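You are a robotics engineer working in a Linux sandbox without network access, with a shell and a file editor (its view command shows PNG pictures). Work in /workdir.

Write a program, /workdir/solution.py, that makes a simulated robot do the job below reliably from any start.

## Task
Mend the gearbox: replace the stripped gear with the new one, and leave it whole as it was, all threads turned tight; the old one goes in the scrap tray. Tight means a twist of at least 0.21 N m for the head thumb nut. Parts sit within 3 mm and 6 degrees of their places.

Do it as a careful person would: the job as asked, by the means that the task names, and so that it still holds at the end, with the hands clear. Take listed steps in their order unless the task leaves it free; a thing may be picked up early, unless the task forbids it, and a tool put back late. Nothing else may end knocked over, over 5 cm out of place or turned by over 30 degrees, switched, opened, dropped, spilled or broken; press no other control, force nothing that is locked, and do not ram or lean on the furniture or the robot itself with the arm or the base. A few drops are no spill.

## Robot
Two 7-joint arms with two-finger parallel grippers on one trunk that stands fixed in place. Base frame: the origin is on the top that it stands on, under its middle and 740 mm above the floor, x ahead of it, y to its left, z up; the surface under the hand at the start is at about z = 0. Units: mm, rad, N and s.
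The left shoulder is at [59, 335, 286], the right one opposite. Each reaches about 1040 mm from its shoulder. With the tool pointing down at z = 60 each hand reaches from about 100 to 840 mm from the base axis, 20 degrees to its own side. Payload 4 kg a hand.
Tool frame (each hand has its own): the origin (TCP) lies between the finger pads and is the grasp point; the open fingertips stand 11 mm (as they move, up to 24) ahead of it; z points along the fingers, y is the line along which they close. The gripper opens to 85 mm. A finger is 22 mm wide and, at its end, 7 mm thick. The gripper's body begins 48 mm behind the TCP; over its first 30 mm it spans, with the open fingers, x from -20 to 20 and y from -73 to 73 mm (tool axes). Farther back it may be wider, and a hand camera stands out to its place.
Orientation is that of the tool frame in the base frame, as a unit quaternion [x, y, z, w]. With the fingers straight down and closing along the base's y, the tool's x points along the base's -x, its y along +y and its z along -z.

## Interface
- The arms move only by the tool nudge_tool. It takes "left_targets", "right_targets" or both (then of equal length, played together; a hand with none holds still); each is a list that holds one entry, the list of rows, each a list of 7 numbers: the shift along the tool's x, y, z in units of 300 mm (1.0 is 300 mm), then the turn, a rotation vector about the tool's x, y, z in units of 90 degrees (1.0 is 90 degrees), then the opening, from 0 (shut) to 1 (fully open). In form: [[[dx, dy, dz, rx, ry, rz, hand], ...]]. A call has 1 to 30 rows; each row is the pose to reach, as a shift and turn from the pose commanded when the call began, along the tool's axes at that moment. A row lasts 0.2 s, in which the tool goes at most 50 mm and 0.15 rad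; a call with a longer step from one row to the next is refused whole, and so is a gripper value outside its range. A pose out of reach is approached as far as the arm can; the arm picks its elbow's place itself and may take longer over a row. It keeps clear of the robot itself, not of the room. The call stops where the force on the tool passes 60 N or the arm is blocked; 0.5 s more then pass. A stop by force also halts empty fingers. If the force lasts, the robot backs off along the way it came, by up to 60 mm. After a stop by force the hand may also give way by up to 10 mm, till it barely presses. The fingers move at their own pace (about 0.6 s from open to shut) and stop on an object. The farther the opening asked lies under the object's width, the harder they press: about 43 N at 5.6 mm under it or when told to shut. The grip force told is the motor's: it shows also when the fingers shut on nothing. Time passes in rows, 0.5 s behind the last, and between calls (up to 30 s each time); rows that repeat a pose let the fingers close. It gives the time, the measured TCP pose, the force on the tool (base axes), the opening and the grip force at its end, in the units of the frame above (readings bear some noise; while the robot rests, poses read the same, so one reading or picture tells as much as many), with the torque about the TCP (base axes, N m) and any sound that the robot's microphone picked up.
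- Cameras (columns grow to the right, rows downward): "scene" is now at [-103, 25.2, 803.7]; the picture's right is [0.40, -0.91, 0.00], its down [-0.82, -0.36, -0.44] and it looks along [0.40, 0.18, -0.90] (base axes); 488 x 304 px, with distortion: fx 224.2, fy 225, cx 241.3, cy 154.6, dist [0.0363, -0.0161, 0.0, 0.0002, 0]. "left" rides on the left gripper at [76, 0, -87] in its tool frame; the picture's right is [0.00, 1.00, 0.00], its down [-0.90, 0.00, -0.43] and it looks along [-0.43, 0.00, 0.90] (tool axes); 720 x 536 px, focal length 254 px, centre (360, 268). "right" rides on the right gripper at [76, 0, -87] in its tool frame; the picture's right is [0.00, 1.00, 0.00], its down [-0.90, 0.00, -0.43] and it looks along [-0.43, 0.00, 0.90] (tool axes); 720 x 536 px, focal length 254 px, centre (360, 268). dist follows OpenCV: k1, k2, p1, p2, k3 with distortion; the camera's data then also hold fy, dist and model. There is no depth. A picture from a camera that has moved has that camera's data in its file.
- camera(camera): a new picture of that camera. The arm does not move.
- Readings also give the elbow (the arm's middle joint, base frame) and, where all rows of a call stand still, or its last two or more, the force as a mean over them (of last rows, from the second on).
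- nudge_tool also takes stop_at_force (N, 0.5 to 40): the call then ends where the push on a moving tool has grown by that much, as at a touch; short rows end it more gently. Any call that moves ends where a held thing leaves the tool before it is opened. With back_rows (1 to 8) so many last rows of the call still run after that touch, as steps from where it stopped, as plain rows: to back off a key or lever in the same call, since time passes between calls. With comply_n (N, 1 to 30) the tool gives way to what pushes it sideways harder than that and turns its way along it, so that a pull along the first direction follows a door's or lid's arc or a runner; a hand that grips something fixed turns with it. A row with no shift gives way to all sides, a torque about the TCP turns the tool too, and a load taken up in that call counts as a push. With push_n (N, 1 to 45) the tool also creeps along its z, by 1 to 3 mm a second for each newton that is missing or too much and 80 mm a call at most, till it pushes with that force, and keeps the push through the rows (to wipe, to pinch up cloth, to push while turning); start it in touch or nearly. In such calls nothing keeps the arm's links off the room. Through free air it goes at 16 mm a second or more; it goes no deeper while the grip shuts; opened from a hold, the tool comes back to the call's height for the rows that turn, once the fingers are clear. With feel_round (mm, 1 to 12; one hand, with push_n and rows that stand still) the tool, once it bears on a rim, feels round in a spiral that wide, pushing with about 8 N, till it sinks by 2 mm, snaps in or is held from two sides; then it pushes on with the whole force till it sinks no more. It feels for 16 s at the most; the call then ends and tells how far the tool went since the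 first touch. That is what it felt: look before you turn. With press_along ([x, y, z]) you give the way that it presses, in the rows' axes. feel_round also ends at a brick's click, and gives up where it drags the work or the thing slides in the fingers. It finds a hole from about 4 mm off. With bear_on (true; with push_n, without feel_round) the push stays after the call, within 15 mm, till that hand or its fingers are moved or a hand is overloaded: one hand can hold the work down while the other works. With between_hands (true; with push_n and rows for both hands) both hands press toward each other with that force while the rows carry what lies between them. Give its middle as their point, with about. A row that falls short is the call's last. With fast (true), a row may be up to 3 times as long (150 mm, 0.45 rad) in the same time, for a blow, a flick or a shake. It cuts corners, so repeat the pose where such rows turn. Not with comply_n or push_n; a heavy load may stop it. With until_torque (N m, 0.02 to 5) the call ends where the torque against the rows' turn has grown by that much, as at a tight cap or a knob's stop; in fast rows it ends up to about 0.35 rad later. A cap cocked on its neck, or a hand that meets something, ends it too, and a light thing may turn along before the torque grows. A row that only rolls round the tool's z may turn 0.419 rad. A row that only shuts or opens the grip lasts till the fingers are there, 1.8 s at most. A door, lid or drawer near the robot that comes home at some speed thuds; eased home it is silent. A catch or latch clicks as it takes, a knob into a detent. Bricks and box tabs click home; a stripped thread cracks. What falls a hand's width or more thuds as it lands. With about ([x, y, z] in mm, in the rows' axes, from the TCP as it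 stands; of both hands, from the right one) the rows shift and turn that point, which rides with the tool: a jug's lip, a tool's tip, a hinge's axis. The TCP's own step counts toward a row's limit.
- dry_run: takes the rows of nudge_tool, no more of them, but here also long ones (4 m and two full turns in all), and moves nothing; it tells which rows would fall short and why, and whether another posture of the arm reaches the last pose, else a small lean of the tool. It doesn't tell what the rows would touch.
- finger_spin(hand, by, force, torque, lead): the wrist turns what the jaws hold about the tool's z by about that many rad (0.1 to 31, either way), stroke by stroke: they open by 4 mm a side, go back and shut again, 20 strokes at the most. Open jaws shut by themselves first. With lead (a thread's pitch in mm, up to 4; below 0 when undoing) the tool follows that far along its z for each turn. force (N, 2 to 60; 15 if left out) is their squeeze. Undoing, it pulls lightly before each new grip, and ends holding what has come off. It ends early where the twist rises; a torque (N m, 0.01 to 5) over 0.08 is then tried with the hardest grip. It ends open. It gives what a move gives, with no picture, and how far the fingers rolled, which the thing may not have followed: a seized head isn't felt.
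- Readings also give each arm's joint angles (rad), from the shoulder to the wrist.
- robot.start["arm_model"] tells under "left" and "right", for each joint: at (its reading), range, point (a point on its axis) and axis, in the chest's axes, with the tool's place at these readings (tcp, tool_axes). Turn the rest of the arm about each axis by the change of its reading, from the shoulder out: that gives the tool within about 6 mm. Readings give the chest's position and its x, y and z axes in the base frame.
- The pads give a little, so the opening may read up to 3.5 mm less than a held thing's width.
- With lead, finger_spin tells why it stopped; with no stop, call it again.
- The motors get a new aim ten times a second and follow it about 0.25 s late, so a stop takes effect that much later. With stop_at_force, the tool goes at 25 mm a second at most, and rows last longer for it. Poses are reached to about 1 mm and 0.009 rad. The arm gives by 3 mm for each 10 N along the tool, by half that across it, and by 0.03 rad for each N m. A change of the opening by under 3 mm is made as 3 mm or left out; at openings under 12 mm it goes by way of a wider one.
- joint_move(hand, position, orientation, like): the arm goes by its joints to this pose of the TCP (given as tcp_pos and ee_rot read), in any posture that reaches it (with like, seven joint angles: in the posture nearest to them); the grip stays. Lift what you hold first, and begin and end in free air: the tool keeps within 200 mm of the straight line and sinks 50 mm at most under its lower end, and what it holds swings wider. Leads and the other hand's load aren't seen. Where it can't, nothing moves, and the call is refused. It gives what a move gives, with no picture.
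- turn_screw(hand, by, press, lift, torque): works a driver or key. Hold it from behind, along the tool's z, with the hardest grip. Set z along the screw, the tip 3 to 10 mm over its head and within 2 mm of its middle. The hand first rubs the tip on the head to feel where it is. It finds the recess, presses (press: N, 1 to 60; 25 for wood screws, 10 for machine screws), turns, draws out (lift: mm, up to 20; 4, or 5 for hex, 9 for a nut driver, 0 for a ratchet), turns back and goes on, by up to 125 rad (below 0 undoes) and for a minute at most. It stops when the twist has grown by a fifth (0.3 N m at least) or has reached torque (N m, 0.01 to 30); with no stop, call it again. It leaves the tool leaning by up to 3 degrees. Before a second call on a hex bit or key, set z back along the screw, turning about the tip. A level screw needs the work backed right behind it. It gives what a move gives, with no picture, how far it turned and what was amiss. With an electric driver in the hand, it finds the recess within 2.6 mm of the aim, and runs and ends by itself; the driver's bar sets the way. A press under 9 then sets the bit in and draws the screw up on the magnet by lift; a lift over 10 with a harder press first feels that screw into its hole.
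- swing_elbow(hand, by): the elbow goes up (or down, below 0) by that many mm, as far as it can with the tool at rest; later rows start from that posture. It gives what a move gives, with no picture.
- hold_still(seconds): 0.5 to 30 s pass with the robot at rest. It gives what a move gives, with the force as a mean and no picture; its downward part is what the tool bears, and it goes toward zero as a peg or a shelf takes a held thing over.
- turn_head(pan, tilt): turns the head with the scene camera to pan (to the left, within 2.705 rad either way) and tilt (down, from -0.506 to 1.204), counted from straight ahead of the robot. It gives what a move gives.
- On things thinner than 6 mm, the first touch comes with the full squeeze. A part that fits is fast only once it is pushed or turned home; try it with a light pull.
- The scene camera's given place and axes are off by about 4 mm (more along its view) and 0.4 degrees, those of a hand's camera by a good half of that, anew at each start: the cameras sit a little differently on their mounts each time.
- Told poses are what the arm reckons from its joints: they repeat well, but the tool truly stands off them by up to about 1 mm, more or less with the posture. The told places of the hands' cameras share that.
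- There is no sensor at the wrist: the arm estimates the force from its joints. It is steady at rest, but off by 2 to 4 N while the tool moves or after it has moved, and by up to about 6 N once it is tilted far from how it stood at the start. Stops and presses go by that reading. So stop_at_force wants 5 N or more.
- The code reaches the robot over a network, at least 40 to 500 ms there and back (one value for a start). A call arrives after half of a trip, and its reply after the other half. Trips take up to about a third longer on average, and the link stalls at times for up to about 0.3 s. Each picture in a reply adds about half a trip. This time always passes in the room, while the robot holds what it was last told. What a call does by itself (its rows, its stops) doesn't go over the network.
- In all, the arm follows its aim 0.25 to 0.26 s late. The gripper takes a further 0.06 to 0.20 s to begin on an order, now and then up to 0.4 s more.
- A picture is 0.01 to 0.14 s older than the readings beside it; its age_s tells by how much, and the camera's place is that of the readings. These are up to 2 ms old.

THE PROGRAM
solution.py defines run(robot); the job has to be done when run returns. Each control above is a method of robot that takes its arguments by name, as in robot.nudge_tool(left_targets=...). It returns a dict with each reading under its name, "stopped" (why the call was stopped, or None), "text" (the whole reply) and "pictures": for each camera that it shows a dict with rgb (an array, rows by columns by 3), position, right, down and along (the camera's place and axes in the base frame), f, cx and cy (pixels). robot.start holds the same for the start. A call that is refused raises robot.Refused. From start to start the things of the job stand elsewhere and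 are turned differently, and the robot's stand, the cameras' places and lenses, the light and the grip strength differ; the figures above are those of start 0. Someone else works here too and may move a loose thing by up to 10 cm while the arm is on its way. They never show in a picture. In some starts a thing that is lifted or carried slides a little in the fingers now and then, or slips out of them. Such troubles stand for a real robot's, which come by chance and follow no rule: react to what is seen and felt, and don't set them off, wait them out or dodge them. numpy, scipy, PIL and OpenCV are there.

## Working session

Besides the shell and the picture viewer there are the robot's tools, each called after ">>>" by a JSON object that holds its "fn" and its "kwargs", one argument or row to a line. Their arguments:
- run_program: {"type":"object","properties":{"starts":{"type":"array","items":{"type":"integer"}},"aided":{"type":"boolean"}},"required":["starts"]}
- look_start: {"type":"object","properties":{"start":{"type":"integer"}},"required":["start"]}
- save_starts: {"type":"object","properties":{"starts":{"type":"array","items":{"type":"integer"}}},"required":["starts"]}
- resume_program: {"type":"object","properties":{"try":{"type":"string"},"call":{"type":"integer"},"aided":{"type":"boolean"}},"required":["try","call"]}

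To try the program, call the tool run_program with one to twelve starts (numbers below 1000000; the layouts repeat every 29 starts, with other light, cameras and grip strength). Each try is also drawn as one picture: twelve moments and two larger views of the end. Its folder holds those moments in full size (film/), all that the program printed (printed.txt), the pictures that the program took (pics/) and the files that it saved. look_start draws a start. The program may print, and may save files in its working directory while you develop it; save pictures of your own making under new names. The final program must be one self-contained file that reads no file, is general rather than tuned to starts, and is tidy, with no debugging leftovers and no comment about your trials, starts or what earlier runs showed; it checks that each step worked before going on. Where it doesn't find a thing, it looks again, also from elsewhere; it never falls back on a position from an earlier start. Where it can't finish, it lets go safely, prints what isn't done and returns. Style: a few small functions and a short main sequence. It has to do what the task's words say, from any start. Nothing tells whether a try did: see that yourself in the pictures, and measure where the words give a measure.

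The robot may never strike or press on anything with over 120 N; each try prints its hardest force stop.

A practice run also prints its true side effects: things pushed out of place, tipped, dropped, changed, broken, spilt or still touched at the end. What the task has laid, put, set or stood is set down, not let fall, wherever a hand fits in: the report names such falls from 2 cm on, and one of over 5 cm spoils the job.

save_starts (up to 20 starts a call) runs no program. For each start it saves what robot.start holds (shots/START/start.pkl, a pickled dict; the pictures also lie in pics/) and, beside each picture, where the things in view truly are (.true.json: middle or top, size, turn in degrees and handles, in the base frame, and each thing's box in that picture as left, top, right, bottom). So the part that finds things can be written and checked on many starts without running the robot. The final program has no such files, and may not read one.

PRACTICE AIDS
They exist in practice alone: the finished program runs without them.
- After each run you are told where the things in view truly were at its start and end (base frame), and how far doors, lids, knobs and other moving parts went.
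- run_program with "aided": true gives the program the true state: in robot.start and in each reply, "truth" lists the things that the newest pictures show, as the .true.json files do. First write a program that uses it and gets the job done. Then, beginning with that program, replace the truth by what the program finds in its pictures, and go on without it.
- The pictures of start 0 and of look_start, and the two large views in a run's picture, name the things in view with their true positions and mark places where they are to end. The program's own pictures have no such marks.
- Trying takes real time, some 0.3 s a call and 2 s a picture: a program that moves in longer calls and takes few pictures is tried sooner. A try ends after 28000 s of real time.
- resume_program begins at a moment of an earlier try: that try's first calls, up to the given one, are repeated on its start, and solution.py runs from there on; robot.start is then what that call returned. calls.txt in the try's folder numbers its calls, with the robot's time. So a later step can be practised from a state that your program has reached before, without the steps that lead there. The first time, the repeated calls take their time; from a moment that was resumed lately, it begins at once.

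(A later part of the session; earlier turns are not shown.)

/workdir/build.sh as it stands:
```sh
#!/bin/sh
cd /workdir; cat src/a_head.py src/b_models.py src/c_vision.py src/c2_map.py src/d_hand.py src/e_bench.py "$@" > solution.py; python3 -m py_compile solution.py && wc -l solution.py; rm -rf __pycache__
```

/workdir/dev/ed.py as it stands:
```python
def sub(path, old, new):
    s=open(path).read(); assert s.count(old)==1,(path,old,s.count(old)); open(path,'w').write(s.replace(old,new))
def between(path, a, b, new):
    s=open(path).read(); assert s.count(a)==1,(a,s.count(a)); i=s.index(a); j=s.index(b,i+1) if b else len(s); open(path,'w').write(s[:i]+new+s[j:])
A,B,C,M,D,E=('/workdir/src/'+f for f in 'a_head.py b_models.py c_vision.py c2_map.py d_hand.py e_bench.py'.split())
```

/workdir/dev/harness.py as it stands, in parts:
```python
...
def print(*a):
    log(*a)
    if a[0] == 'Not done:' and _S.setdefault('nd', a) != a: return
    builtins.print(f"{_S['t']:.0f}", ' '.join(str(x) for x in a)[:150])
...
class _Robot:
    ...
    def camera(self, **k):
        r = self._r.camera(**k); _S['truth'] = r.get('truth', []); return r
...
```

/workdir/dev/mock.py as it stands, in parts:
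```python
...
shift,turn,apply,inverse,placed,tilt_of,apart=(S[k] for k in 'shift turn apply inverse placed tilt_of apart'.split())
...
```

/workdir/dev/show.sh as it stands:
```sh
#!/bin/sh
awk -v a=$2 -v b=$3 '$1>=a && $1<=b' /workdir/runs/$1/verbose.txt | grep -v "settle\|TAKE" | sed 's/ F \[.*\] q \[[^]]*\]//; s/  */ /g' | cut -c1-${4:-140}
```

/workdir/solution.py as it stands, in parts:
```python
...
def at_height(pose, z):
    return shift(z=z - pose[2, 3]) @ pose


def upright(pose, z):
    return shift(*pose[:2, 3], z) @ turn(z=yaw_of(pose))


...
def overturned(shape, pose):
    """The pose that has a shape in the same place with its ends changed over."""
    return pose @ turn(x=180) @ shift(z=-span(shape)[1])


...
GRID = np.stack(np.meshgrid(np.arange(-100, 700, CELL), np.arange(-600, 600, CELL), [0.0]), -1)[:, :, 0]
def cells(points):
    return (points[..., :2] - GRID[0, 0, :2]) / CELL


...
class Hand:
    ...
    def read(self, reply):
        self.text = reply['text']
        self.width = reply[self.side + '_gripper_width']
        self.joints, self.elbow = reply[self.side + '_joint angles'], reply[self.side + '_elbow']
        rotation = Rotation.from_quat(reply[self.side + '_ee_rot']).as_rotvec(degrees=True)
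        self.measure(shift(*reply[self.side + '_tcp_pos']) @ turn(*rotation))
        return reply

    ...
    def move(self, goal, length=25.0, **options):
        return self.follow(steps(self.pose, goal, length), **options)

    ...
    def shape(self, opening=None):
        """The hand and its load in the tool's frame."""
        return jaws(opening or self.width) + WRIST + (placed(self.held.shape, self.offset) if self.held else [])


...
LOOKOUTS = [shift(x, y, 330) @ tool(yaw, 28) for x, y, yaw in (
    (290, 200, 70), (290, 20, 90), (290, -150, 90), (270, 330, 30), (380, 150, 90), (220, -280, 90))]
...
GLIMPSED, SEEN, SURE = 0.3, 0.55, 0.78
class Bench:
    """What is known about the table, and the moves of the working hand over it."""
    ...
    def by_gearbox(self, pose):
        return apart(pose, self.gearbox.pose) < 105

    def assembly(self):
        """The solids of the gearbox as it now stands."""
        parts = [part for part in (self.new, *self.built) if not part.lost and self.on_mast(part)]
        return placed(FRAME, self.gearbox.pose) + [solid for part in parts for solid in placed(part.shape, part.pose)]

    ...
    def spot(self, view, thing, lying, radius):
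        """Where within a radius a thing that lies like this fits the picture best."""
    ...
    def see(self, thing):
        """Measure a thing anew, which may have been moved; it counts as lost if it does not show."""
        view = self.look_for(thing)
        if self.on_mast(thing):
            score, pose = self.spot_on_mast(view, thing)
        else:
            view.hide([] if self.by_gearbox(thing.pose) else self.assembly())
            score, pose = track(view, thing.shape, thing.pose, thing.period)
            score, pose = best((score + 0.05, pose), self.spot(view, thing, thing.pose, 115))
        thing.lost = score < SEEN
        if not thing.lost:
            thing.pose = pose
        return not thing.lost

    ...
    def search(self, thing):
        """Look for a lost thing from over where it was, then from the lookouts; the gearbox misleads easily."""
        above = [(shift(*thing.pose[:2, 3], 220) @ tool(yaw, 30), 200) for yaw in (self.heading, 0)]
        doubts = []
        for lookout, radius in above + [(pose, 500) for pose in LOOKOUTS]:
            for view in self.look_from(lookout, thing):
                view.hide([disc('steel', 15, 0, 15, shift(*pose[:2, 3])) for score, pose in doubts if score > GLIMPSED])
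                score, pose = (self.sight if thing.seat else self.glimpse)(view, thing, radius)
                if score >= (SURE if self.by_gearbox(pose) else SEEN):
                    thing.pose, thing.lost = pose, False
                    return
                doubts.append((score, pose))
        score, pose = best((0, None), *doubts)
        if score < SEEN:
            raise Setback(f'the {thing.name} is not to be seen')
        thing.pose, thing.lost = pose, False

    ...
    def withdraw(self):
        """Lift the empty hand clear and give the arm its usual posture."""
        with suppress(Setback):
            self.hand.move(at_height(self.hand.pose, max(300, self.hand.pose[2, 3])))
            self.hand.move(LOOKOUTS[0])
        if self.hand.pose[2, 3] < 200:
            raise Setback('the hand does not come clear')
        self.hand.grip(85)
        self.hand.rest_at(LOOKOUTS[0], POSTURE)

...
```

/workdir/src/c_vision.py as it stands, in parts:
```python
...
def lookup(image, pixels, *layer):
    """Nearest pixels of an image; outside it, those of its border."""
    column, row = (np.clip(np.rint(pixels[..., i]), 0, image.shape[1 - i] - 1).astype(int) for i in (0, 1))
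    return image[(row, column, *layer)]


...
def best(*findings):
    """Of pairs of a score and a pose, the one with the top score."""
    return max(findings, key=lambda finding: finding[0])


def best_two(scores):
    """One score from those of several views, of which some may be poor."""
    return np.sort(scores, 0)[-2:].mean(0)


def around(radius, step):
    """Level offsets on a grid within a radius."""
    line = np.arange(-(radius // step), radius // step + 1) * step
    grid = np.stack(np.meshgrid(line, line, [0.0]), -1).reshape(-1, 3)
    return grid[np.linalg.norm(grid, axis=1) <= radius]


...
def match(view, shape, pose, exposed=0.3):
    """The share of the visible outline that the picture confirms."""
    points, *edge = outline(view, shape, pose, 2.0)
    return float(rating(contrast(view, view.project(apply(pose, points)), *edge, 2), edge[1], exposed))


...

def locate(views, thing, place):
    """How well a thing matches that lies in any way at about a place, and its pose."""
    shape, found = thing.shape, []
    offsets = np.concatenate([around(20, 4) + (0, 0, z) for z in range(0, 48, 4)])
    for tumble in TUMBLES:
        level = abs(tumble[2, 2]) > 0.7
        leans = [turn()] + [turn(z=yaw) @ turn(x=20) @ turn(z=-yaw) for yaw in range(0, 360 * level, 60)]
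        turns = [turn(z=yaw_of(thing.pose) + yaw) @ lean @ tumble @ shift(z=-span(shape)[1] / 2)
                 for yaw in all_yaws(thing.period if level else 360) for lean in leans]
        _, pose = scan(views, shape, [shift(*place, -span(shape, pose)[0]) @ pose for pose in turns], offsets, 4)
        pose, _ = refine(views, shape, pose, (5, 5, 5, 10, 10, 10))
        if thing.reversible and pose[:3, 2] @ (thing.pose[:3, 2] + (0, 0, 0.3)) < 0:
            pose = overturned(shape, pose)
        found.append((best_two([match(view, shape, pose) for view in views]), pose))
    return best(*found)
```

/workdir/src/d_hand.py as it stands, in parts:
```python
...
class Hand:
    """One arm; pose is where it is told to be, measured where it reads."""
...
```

```bash
cd /workdir && sh dev/show.sh 048_start170 280 415 190 | grep -v "track #\| \. l"; sh dev/show.sh 048_start173 860 1410 190 | grep -v "track #\| \. l\|WITHDRAW\|LET_GO\|SCREW_ON\|FIT\|LOWER"
```

```text
 280.0 DROP thumb nut from [-30.7 -23.4 144. ] -> (array([-77.6, -45.6, 11. ]), 163)
 285.4 Setback: the thumb nut slipped out of the fingers
 285.4 LET_GO
 286.6 WITHDRAW
 300.4 LAY_ASIDE thumb nut
 300.4 SEARCH thumb nut
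 320.5 study #9 0.76 thumb nut [ 187.3 -136.8] [ 189.6 -136.9 4.2] y-134.9 t15 true [188.0, -136.0, 11.0] 9.0 tilt 163 ERR [-0.1 -0.9 -0.5] -0.0 14s
 341.6 study #13 0.50 thumb nut [241.2 -51.3] [236.9 -38.3 41. ] y-140.3 t32 true [188.0, -136.0, 11.0] 9.0 tilt 163 ERR [50.7 94.8 35.6] 0.0 17s
 373.4 study #17 0.74 thumb nut [406.9 46.3] [401.1 45.2 35.1] y-77.5 t89 true [188.0, -136.0, 11.0] 9.0 tilt 163 ERR [219.4 182.6 24.2] -0.0 17s
 373.4 Setback: the fingers cannot get at the thumb nut
 373.4 LET_GO
 377.3 WITHDRAW
 391.4 SEARCH thumb nut
 411.6 study #21 0.71 thumb nut [406.3 44. ] [399.3 47.3 22.4] y-88.6 t93 true [188.0, -136.0, 11.0] 9.0 tilt 163 ERR [217.8 183.4 11. ] -0.0 14s
 411.6 LAY_ASIDE thumb nut
 411.6 Setback: the fingers cannot get at the thumb nut
 411.6 LET_GO
 861.4 lower -> -5.6
 861.4 LAY_ASIDE thumb nut
 871.7 lower -> 1.2
 875.8 see thumb nut True [ 205.3 -203. 0. ] y-59.6 t0 no truth
 875.8 Setback: the nut slides over its thread, so it is upside down
 888.6 SEARCH thumb nut
 911.4 study #64 0.89 thumb nut [ 204.6 -202.9] [ 205.1 -202.9 13.7] y-60.0 t178 no truth 13s
 911.4 grip 6 lean 60
 920.7 see thumb nut True [ 205.9 -203.9 13.7] y-60.0 t178 no truth
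 926.3 LAY_ASIDE thumb nut
 936.1 lower -> -1.9
 940.2 SEARCH thumb nut
 961.1 study #69 0.82 thumb nut [186.7 -65.2] [187.8 -71.7 14.9] y-176.9 t93 true [186.0, -64.0, 15.0] -178.0 tilt 90 ERR [ 1.4 -1.2 -0.4] 0.0 14s
 961.1 grip 5 lean 3
 976.5 see thumb nut True [187.1 -56.4 14.9] y-0.9 t93 true [186.0, -64.0, 15.0] -178.0 tilt 90 ERR [ 1. 1.1 -0.4] -0.0
 976.5 grip 4 lean 38
 991.6 see thumb nut True [188.1 -57.1 14.9] y-0.9 t93 true [186.0, -64.0, 15.0] -178.0 tilt 90 ERR [ 2. 0.4 -0.4] -0.0
 998.2 LAY_ASIDE thumb nut
1006.5 lower -> 1.8
1010.5 SEARCH thumb nut
1028.6 study #75 0.94 thumb nut [ 121.2 -236.6] [ 122.3 -236.5 0. ] y-29.8 t0 true [119.0, -235.0, 7.0] 127.0 tilt 180 ERR [ 3.3 -1.5 -0.5] 0.0 12s
1028.6 grip 0 lean 30
1035.2 see thumb nut True [ 121.7 -236.5 0. ] y-29.8 t0 true [119.0, -235.0, 7.0] 127.0 tilt 180 ERR [ 2.7 -1.5 -0.5] 0.0
1040.8 SLIDE_ON thumb nut
1045.9 held [ 0.3 0.8 2.2 0. 0. -0. ] true [316.0, -90.0, 157.0] 142.0 tilt 180 ERR [ 1.4 -0.3 1.5] -0.0
1049.5 lower -> -4.6
1049.5 LAY_ASIDE thumb nut
1059.4 lower -> 2.3
1063.6 see thumb nut True [ 205.4 -202.7 0. ] y-14.5 t0 no truth
1063.6 Setback: the nut slides over its thread, so it is upside down
1076.0 SEARCH thumb nut
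1098.6 study #82 0.93 thumb nut [ 204.7 -202.9] [ 205.1 -203.1 13.5] y-11.9 t177 no truth 13s
1098.6 grip 6 lean 63
1107.3 see thumb nut True [ 206. -203.9 13.5] y-11.9 t177 no truth
1113.4 LAY_ASIDE thumb nut
1123.1 lower -> -3.1
1127.2 SEARCH thumb nut
1147.2 study #87 0.90 thumb nut [186.1 -83.3] [186. -82.7 0. ] y6.3 t0 true [185.0, -82.0, 7.0] -152.0 tilt 0 ERR [ 1. -0.7 -0.5] 0.0 13s
1147.2 grip 0 lean 30
1153.8 see thumb nut True [186.2 -83.1 0. ] y6.3 t0 true [185.0, -82.0, 7.0] -152.0 tilt 0 ERR [ 1.2 -1.1 -0.5] 0.0
1160.0 SLIDE_ON thumb nut
1163.8 held [ 0.2 0.4 0.9 -0. -0. 0. ] true [316.0, -90.0, 157.0] -113.0 tilt 0 ERR [ 1.3 -0.6 1. ] -0.0
1167.5 lower -> 0.9
1170.7 see thumb nut True [317. -90.1 136. ] y45.4 t0 true [315.0, -90.0, 142.0] -113.0 tilt 0 ERR [ 2. -0.1 0.5] -0.0
1170.7 grip 1 lean 0
1175.0 see thumb nut True [317. -90.1 136. ] y45.4 t0 true [315.0, -90.0, 142.0] -113.0 tilt 0 ERR [ 2. -0.1 0.5] -0.0
1409.7 The gearbox is mended.
1409.7 wall 1213.8456301689148
```

```bash
cd /workdir && cp -r src old/src048 && python3 - <<'EOF'
exec(open('/workdir/dev/ed.py').read())
sub(M, """        if thing.reversible and pose[:3, 2] @ (thing.pose[:3, 2] + (0, 0, 0.3)) < 0:
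            pose = overturned(shape, pose)
        found.append((best_two([match(view, shape, pose) for view in views]), pose))
""", """        found.append((best_two([match(view, shape, pose) for view in views]), same_way_up(thing, pose)))
""")
sub(M, """def locate(views, thing, place):
""", '''def same_way_up(thing, pose):
    """A part whose ends look alike is taken to lie as it did before, or else upright."""
    swapped = thing.reversible and pose[:3, 2] @ (thing.pose[:3, 2] + (0, 0, 0.3)) < 0
    return overturned(thing.shape, pose) if swapped else pose


def locate(views, thing, place):
''')
sub(E, """            score, pose = best((score + 0.05, pose), self.spot(view, thing, thing.pose, 115))
""", """            score, pose = best((score + 0.05, pose), self.spot(view, thing, thing.pose, 115))
            pose = same_way_up(thing, pose)
""")
sub(E, """    def assembly(self):
""", """    def by_clutter(self, pose):
        return lookup(self.clutter, cells(pose[:3, 3] + around(30, 10))).any()

    def assembly(self):
""")
sub(E, """if score >= (SURE if self.by_gearbox(pose) else SEEN):""", """if score >= (SURE if self.by_gearbox(pose) or self.by_clutter(pose) else SEEN):""")
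sub(E, """then from the lookouts; the gearbox misleads easily.""", """then from the lookouts; other things mislead easily.""")
sub(E, '''        """Lift the empty hand clear and give the arm its usual posture."""
        with suppress(Setback):
            self.hand.move(at_height(self.hand.pose, max(300, self.hand.pose[2, 3])))
            self.hand.move(LOOKOUTS[0])
        if self.hand.pose[2, 3] < 200:
''', '''        """Lift the empty hand clear, if need be aslant and away from the other arm, and give it its usual posture."""
        away = self.hand.pose[:2, 3] - self.other.shoulder
        for slant in (0, 0.4, 0.8):
            with suppress(Setback):
                rise = max(0, 300 - self.hand.pose[2, 3])
                self.hand.move(shift(*slant * rise * away / np.linalg.norm(away), rise) @ self.hand.pose)
                self.hand.move(LOOKOUTS[0])
                break
        if self.hand.pose[2, 3] < 200:
''')
EOF
./build.sh; awk 'length>120' solution.py; sed -n '/^def lookup/,/^def outline/p' src/c_vision.py; cat runs/048_start171/calls.txt | tail -22; head -c 1500 dev/mock.py
```

```text
1264 solution.py
def lookup(image, pixels, *layer):
    """Nearest pixels of an image; outside it, those of its border."""
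    column, row = (np.clip(np.rint(pixels[..., i]), 0, image.shape[1 - i] - 1).astype(int) for i in (0, 1))
    return image[(row, column, *layer)]


def outline(view, shape, pose, spacing):
94 356.9 s dry_run
95 357.1 s dry_run
96 357.3 s dry_run
97 357.4 s dry_run
98 357.6 s dry_run
99 357.8 s dry_run
100 358.0 s dry_run
101 358.1 s dry_run
102 358.3 s dry_run
103 358.6 s dry_run
104 359.8 s nudge_tool
105 360.8 s nudge_tool
106 361.8 s nudge_tool
107 362.7 s nudge_tool
108 363.7 s nudge_tool
109 364.5 s nudge_tool
110 365.6 s nudge_tool
111 366.4 s nudge_tool
112 367.2 s nudge_tool
113 368.1 s nudge_tool
114 368.9 s nudge_tool
115 369.7 s nudge_tool
"""Kinematic stand-in for smoke tests only."""
import sys,os,pickle,numpy as np,cv2
from scipy.spatial.transform import Rotation
S={}; exec(compile(open('/workdir/solution.py').read(),'solution.py','exec'),S) if (os.makedirs('/tmp/mock',exist_ok=True) or os.chdir('/tmp/mock') or 1) else 0
shift,turn,apply,inverse,placed,tilt_of,apart=(S[k] for k in 'shift turn apply inverse placed tilt_of apart'.split())
RGB=dict(background=(150,150,150),red=(190,25,20),green=(70,170,90),blue=(10,40,140),brass=(210,165,55),tan=(205,185,150),black=(18,18,20),steel=(165,167,170),knurl=(190,190,192),hole=(40,40,40))
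CAM=np.eye(4); CAM[:3]=np.array([[0,1,0],[-0.902,0,-0.4317],[-0.4317,0,0.902],[76,0,-87]]).T
class Refused(Exception): pass
class Mock:
    Refused=Refused
    def __init__(s,events=()):
        s.T=dict(left=shift(420,190,330)@S['tool'](0),right=shift(420,-190,380)@S['tool'](0)); s.w=dict(left=85.,right=85.); s.t=0; s.held={}; s.spins=0; s.events=list(events)
        s.M=shift(315,-90)@turn(z=-90); s.tray=shift(265,282)@turn(z=20)
        s.P=[S['make_gear']('stripped gear','tan'),*S['make_stack'](),S['make_gear']('new gear','green')]
        for p in s.P: p.pose=s.M@shift(z=p.seat)
        s.P[-1].pose=shift(200,80); s.P[5].seat=136
        s.start=s.reply(); s.start['pictures']={k:s.pic(k) for k in s.T}; s.start['arm_model']={k:dict(point=[[60,y,-128],[59,y,0]]) for k,y in(('left',330),('right',-330))}
    def reply(s,text='',stopped=None):
        r=dict(text=text,stopped=stoppedTraceback (most recent call last):
  File "<stdin>", line 2, in <module>
  File "<string>", line 2, in sub
AssertionError: ('/workdir/src/c2_map.py', '        if thing.reversible and pose[:3, 2] @ (thing.pose[:3, 2] + (0, 0, 0.3)) < 0:\n            pose = overturned(shape, pose)\n        found.append((best_two([match(view, shape, pose) for view in views]), pose))\n', 0)
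```

```bash
cd /workdir && python3 - <<'EOF'
exec(open('/workdir/dev/ed.py').read())
sub(C, """        if thing.reversible and pose[:3, 2] @ (thing.pose[:3, 2] + (0, 0, 0.3)) < 0:
            pose = overturned(shape, pose)
        found.append((best_two([match(view, shape, pose) for view in views]), pose))
""", """        found.append((best_two([match(view, shape, pose) for view in views]), same_way_up(thing, pose)))
""")
sub(C, """def locate(views, thing, place):
""", '''def same_way_up(thing, pose):
    """A part whose ends look alike is taken to lie as it did before, or else upright."""
    swapped = thing.reversible and pose[:3, 2] @ (thing.pose[:3, 2] + (0, 0, 0.3)) < 0
    return overturned(thing.shape, pose) if swapped else pose


def locate(views, thing, place):
''')
sub(E, """            score, pose = best((score + 0.05, pose), self.spot(view, thing, thing.pose, 115))
""", """            score, pose = best((score + 0.05, pose), self.spot(view, thing, thing.pose, 115))
            pose = same_way_up(thing, pose)
""")
sub(E, """    def assembly(self):
""", """    def by_clutter(self, pose):
        return lookup(self.clutter, cells(pose[:3, 3] + around(30, 10))).any()

    def assembly(self):
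""")
sub(E, """if score >= (SURE if self.by_gearbox(pose) else SEEN):""", """if score >= (SURE if self.by_gearbox(pose) or self.by_clutter(pose) else SEEN):""")
sub(E, """then from the lookouts; the gearbox misleads easily.""", """then from the lookouts; other things mislead easily.""")
sub(E, '''        """Lift the empty hand clear and give the arm its usual posture."""
        with suppress(Setback):
            self.hand.move(at_height(self.hand.pose, max(300, self.hand.pose[2, 3])))
            self.hand.move(LOOKOUTS[0])
        if self.hand.pose[2, 3] < 200:
''', '''        """Lift the empty hand clear, if need be aslant and away from the other arm, and give it its usual posture."""
        away = self.hand.pose[:2, 3] - self.other.shoulder
        for slant in (0, 0.4, 0.8):
            with suppress(Setback):
                rise = max(0, 300 - self.hand.pose[2, 3])
                self.hand.move(shift(*slant * rise * away / np.linalg.norm(away), rise) @ self.hand.pose)
                self.hand.move(LOOKOUTS[0])
                break
        if self.hand.pose[2, 3] < 200:
''')
EOF
./build.sh; awk 'length>120' solution.py; (OMP_NUM_THREADS=1 timeout 500 python3 dev/mock.py "[drop('thumb nut',1)]" | tail -5) & (OMP_NUM_THREADS=1 timeout 500 python3 dev/mock.py "[drop('rotor head',1)]" | tail -5) ; wait
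cat > /tmp/t.py <<'EOF'

def run(robot):
    bench = Bench(robot)
    bench.clutter = np.zeros(GRID.shape[:2], np.float32)
    print(bench.hand.measured[:3, 3])
    bench.withdraw()
    print(bench.hand.measured[:3, 3], bench.hand.joints)
EOF
./build.sh /tmp/t.py
```

```text
1276 solution.py
MOCK: slip rotor head
Setback: the rotor head slipped out of the fingers
The gearbox is mended.
t 335 [('stripp', [-50.0, 372.0, -28.0, 0.0, 0.0, -45.0]), ('bearin', [-0.0, -0.0, 0.0, 0.0, 0.0, 0.0]), ('shaft ', [-0.0, -0.0, 0.0, 0.0, 0.0, -0.0]), ('swash ', [-0.0, -0.0, 0.0, 0.0, 0.0, -0.0]), ('rotor ', [0.0, -0.0, 0.0, 0.0, 0.0, -0.0]), ('thumb ', [-0.0, -0.0, -12.0, 0.0, 0.0, 30.0]), ('new ge', [-0.0, -0.0, 0.0, -0.0, -0.0, -165.0])]
Not done: fit shaft collar
Not done: fit swash plate
Not done: fit rotor head
Not done: screw on thumb nut
t 630 [('stripp', [0.0, 0.0, 0.0, 0.0, 0.0, 0.0]), ('bearin', [0.0, 0.0, 0.0, 0.0, 0.0, 0.0]), ('shaft ', [0.0, 0.0, 0.0, 0.0, 0.0, 0.0]), ('swash ', [0.0, 0.0, 0.0, 0.0, 0.0, 0.0]), ('rotor ', [0.0, 0.0, 0.0, 0.0, 0.0, 0.0]), ('thumb ', [-115.0, -160.0, -120.0, -98.0, 45.0, 98.0]), ('new ge', [-115.0, 170.0, -32.0, 0.0, 0.0, 90.0])]
1283 solution.py
```

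>>> {"fn": "resume_program", "kwargs": {
  "try": "048_start171",
  "call": 104,
  "aided": true
}}

```text
start 171: the program crashed; ended at 360 s after 0 calls; force stops 0; side effects: none; picture: runs/049_start171/film.png
truly, at the start (base frame, mm): new gear middle [212.0, 100.0, 12.0], turned -27.0 degrees; bearing block middle [265.0, -140.0, 62.0], turned -90.0 degrees; swash plate middle [260.0, -140.0, 91.0], turned -90.0 degrees; rotor head middle [265.0, -140.0, 115.0], turned -90.0 degrees; head thumb nut middle [265.0, -140.0, 136.0], turned -90.0 degrees; stripped gear middle [265.0, -140.0, 44.0], turned -90.0 degrees; scrap tray top [251.0, 310.0, 4.0], turned -86.0 degrees; leaflet middle [498.0, -43.0, 133.0], turned -90.0 degrees; blue tool box lid middle [573.0, -495.0, 270.0], turned to -0.0 degrees (shut 0.0, open 100.0); scrap tray middle [251.0, 310.0, 13.0], turned -86.0 degrees; blue tool box middle [581.0, -498.0, 115.0], turned 65.0 degrees
truly, at the end (base frame, mm): new gear middle [212.0, 100.0, 12.0], turned -27.0 degrees; bearing block middle [265.0, -140.0, 62.0], turned -90.0 degrees; swash plate middle [260.0, -140.0, 91.0], turned -90.0 degrees; rotor head middle [265.0, -140.0, 115.0], turned -90.0 degrees; head thumb nut middle [72.0, -207.0, 7.0], turned -6.0 degrees; stripped gear middle [265.0, -140.0, 44.0], turned -90.0 degrees; scrap tray top [251.0, 310.0, 4.0], turned -86.0 degrees; blue tool box lid middle [573.0, -495.0, 270.0], turned to -0.0 degrees (shut 0.0, open 100.0); folded orange t-shirt middle [270.0, -523.0, 31.0], turned -89.0 degrees; folded orange t-shirt middle [279.0, -518.0, 10.0], turned -91.0 degrees; open day tray middle [55.0, -610.0, 13.0], turned -90.0 degrees; blue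 tool box middle [581.0, -498.0, 115.0], turned 65.0 degrees; leaflet middle [498.0, -43.0, 133.0], turned -90.0 degrees
truly, parts that move: blue tool box lid turns from 0 (shut) to 100 (open) degrees: -0 at the start, -0 to -0 on the way, -0 at the end
Traceback (most recent call last):
  File "solution.py", line 1279, in run
    bench = Bench(robot)
  File "solution.py", line 800, in __init__
    self.robot, self.hand, self.other = robot, Hand(robot, 'left'), Hand(robot, 'right')
                                               ~~~~^^^^^^^^^^^^^^^
  File "solution.py", line 622, in __init__
    self.camera = inverse(self.measured) @ camera_pose(robot.start['pictures'][side])
                                                       ~~~~~~~~~~~~~~~~~~~~~~~^^^^^^
KeyError: 'left'
```

```bash
cd /workdir && ./build.sh
```

```text
1276 solution.py
```

```bash
cd /workdir && cat > /tmp/t.py <<'EOF'

def run(robot):
    for side in ('left', 'right'):
        robot.start['pictures'][side] = robot.camera(camera=side)['pictures'][side]
    robot.start.setdefault('arm_model', {k: dict(point=[[60, y, -128], [59, y, 0]]) for k, y in (('left', 335), ('right', -335))})
    bench = Bench(robot)
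    bench.clutter = np.zeros(GRID.shape[:2], np.float32)
    f = Hand.follow
    def follow(self, path, **k):
        try: return f(self, path, **k)
        finally: print(self.measured[:3, 3].round(), 'out of reach' in self.text)
    Hand.follow = follow
    bench.withdraw()
    print(bench.hand.measured[:3, 3], bench.hand.joints)
EOF
./build.sh /tmp/t.py
```

```text
1290 solution.py
```

>>> {"fn": "resume_program", "kwargs": {
  "try": "048_start171",
  "call": 104,
  "aided": true
}}

```text
start 171: the program ran to its end; ended at 374 s after 7 calls; force stops 0; side effects: none; picture: runs/050_start171/film.png
truly, at the start (base frame, mm): new gear middle [212.0, 100.0, 12.0], turned -27.0 degrees; bearing block middle [265.0, -140.0, 62.0], turned -90.0 degrees; swash plate middle [260.0, -140.0, 91.0], turned -90.0 degrees; rotor head middle [265.0, -140.0, 115.0], turned -90.0 degrees; head thumb nut middle [265.0, -140.0, 136.0], turned -90.0 degrees; stripped gear middle [265.0, -140.0, 44.0], turned -90.0 degrees; scrap tray top [251.0, 310.0, 4.0], turned -86.0 degrees; leaflet middle [498.0, -43.0, 133.0], turned -90.0 degrees; blue tool box lid middle [573.0, -495.0, 270.0], turned to -0.0 degrees (shut 0.0, open 100.0); scrap tray middle [251.0, 310.0, 13.0], turned -86.0 degrees; blue tool box middle [581.0, -498.0, 115.0], turned 65.0 degrees
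truly, at the end (base frame, mm): new gear middle [212.0, 100.0, 12.0], turned -27.0 degrees; bearing block middle [265.0, -140.0, 62.0], turned -90.0 degrees; swash plate middle [260.0, -140.0, 91.0], turned -90.0 degrees; rotor head middle [265.0, -140.0, 115.0], turned -90.0 degrees; head thumb nut middle [72.0, -207.0, 7.0], turned -6.0 degrees; stripped gear middle [265.0, -140.0, 44.0], turned -90.0 degrees; scrap tray top [251.0, 310.0, 4.0], turned -86.0 degrees; blue tool box lid middle [573.0, -495.0, 270.0], turned to -0.0 degrees (shut 0.0, open 100.0); scrap tray middle [251.0, 310.0, 13.0], turned -86.0 degrees; leaflet middle [498.0, -43.0, 133.0], turned -90.0 degrees; folded orange t-shirt middle [270.0, -523.0, 31.0], turned -89.0 degrees; blue tool box middle [581.0, -498.0, 115.0], turned 65.0 degrees; folded orange t-shirt middle [279.0, -518.0, 10.0], turned -91.0 degrees
truly, parts that move: blue tool box lid turns from 0 (shut) to 100 (open) degrees: -0 at the start, -0 to -0 on the way, -0 at the end
[ 128. -266.  128.] True
[ 178. -218.  300.] False
[289. 200. 329.] False
[289. 199. 329.] False
[290.2 200.  329.5] [0.016, -0.04, 0.042, 1.948, -0.454, 1.443, 2.051]
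```

```bash
cd /workdir && ./build.sh
```

```text
1276 solution.py
```

```bash
cd /workdir && cp solution.py old/solution051.py && cp -r src old/src051 && grep -c "harness\|_S\[" solution.py; md5sum solution.py
```

```text
0
1496fd04580c64d1ea224539ab69e772  solution.py
```

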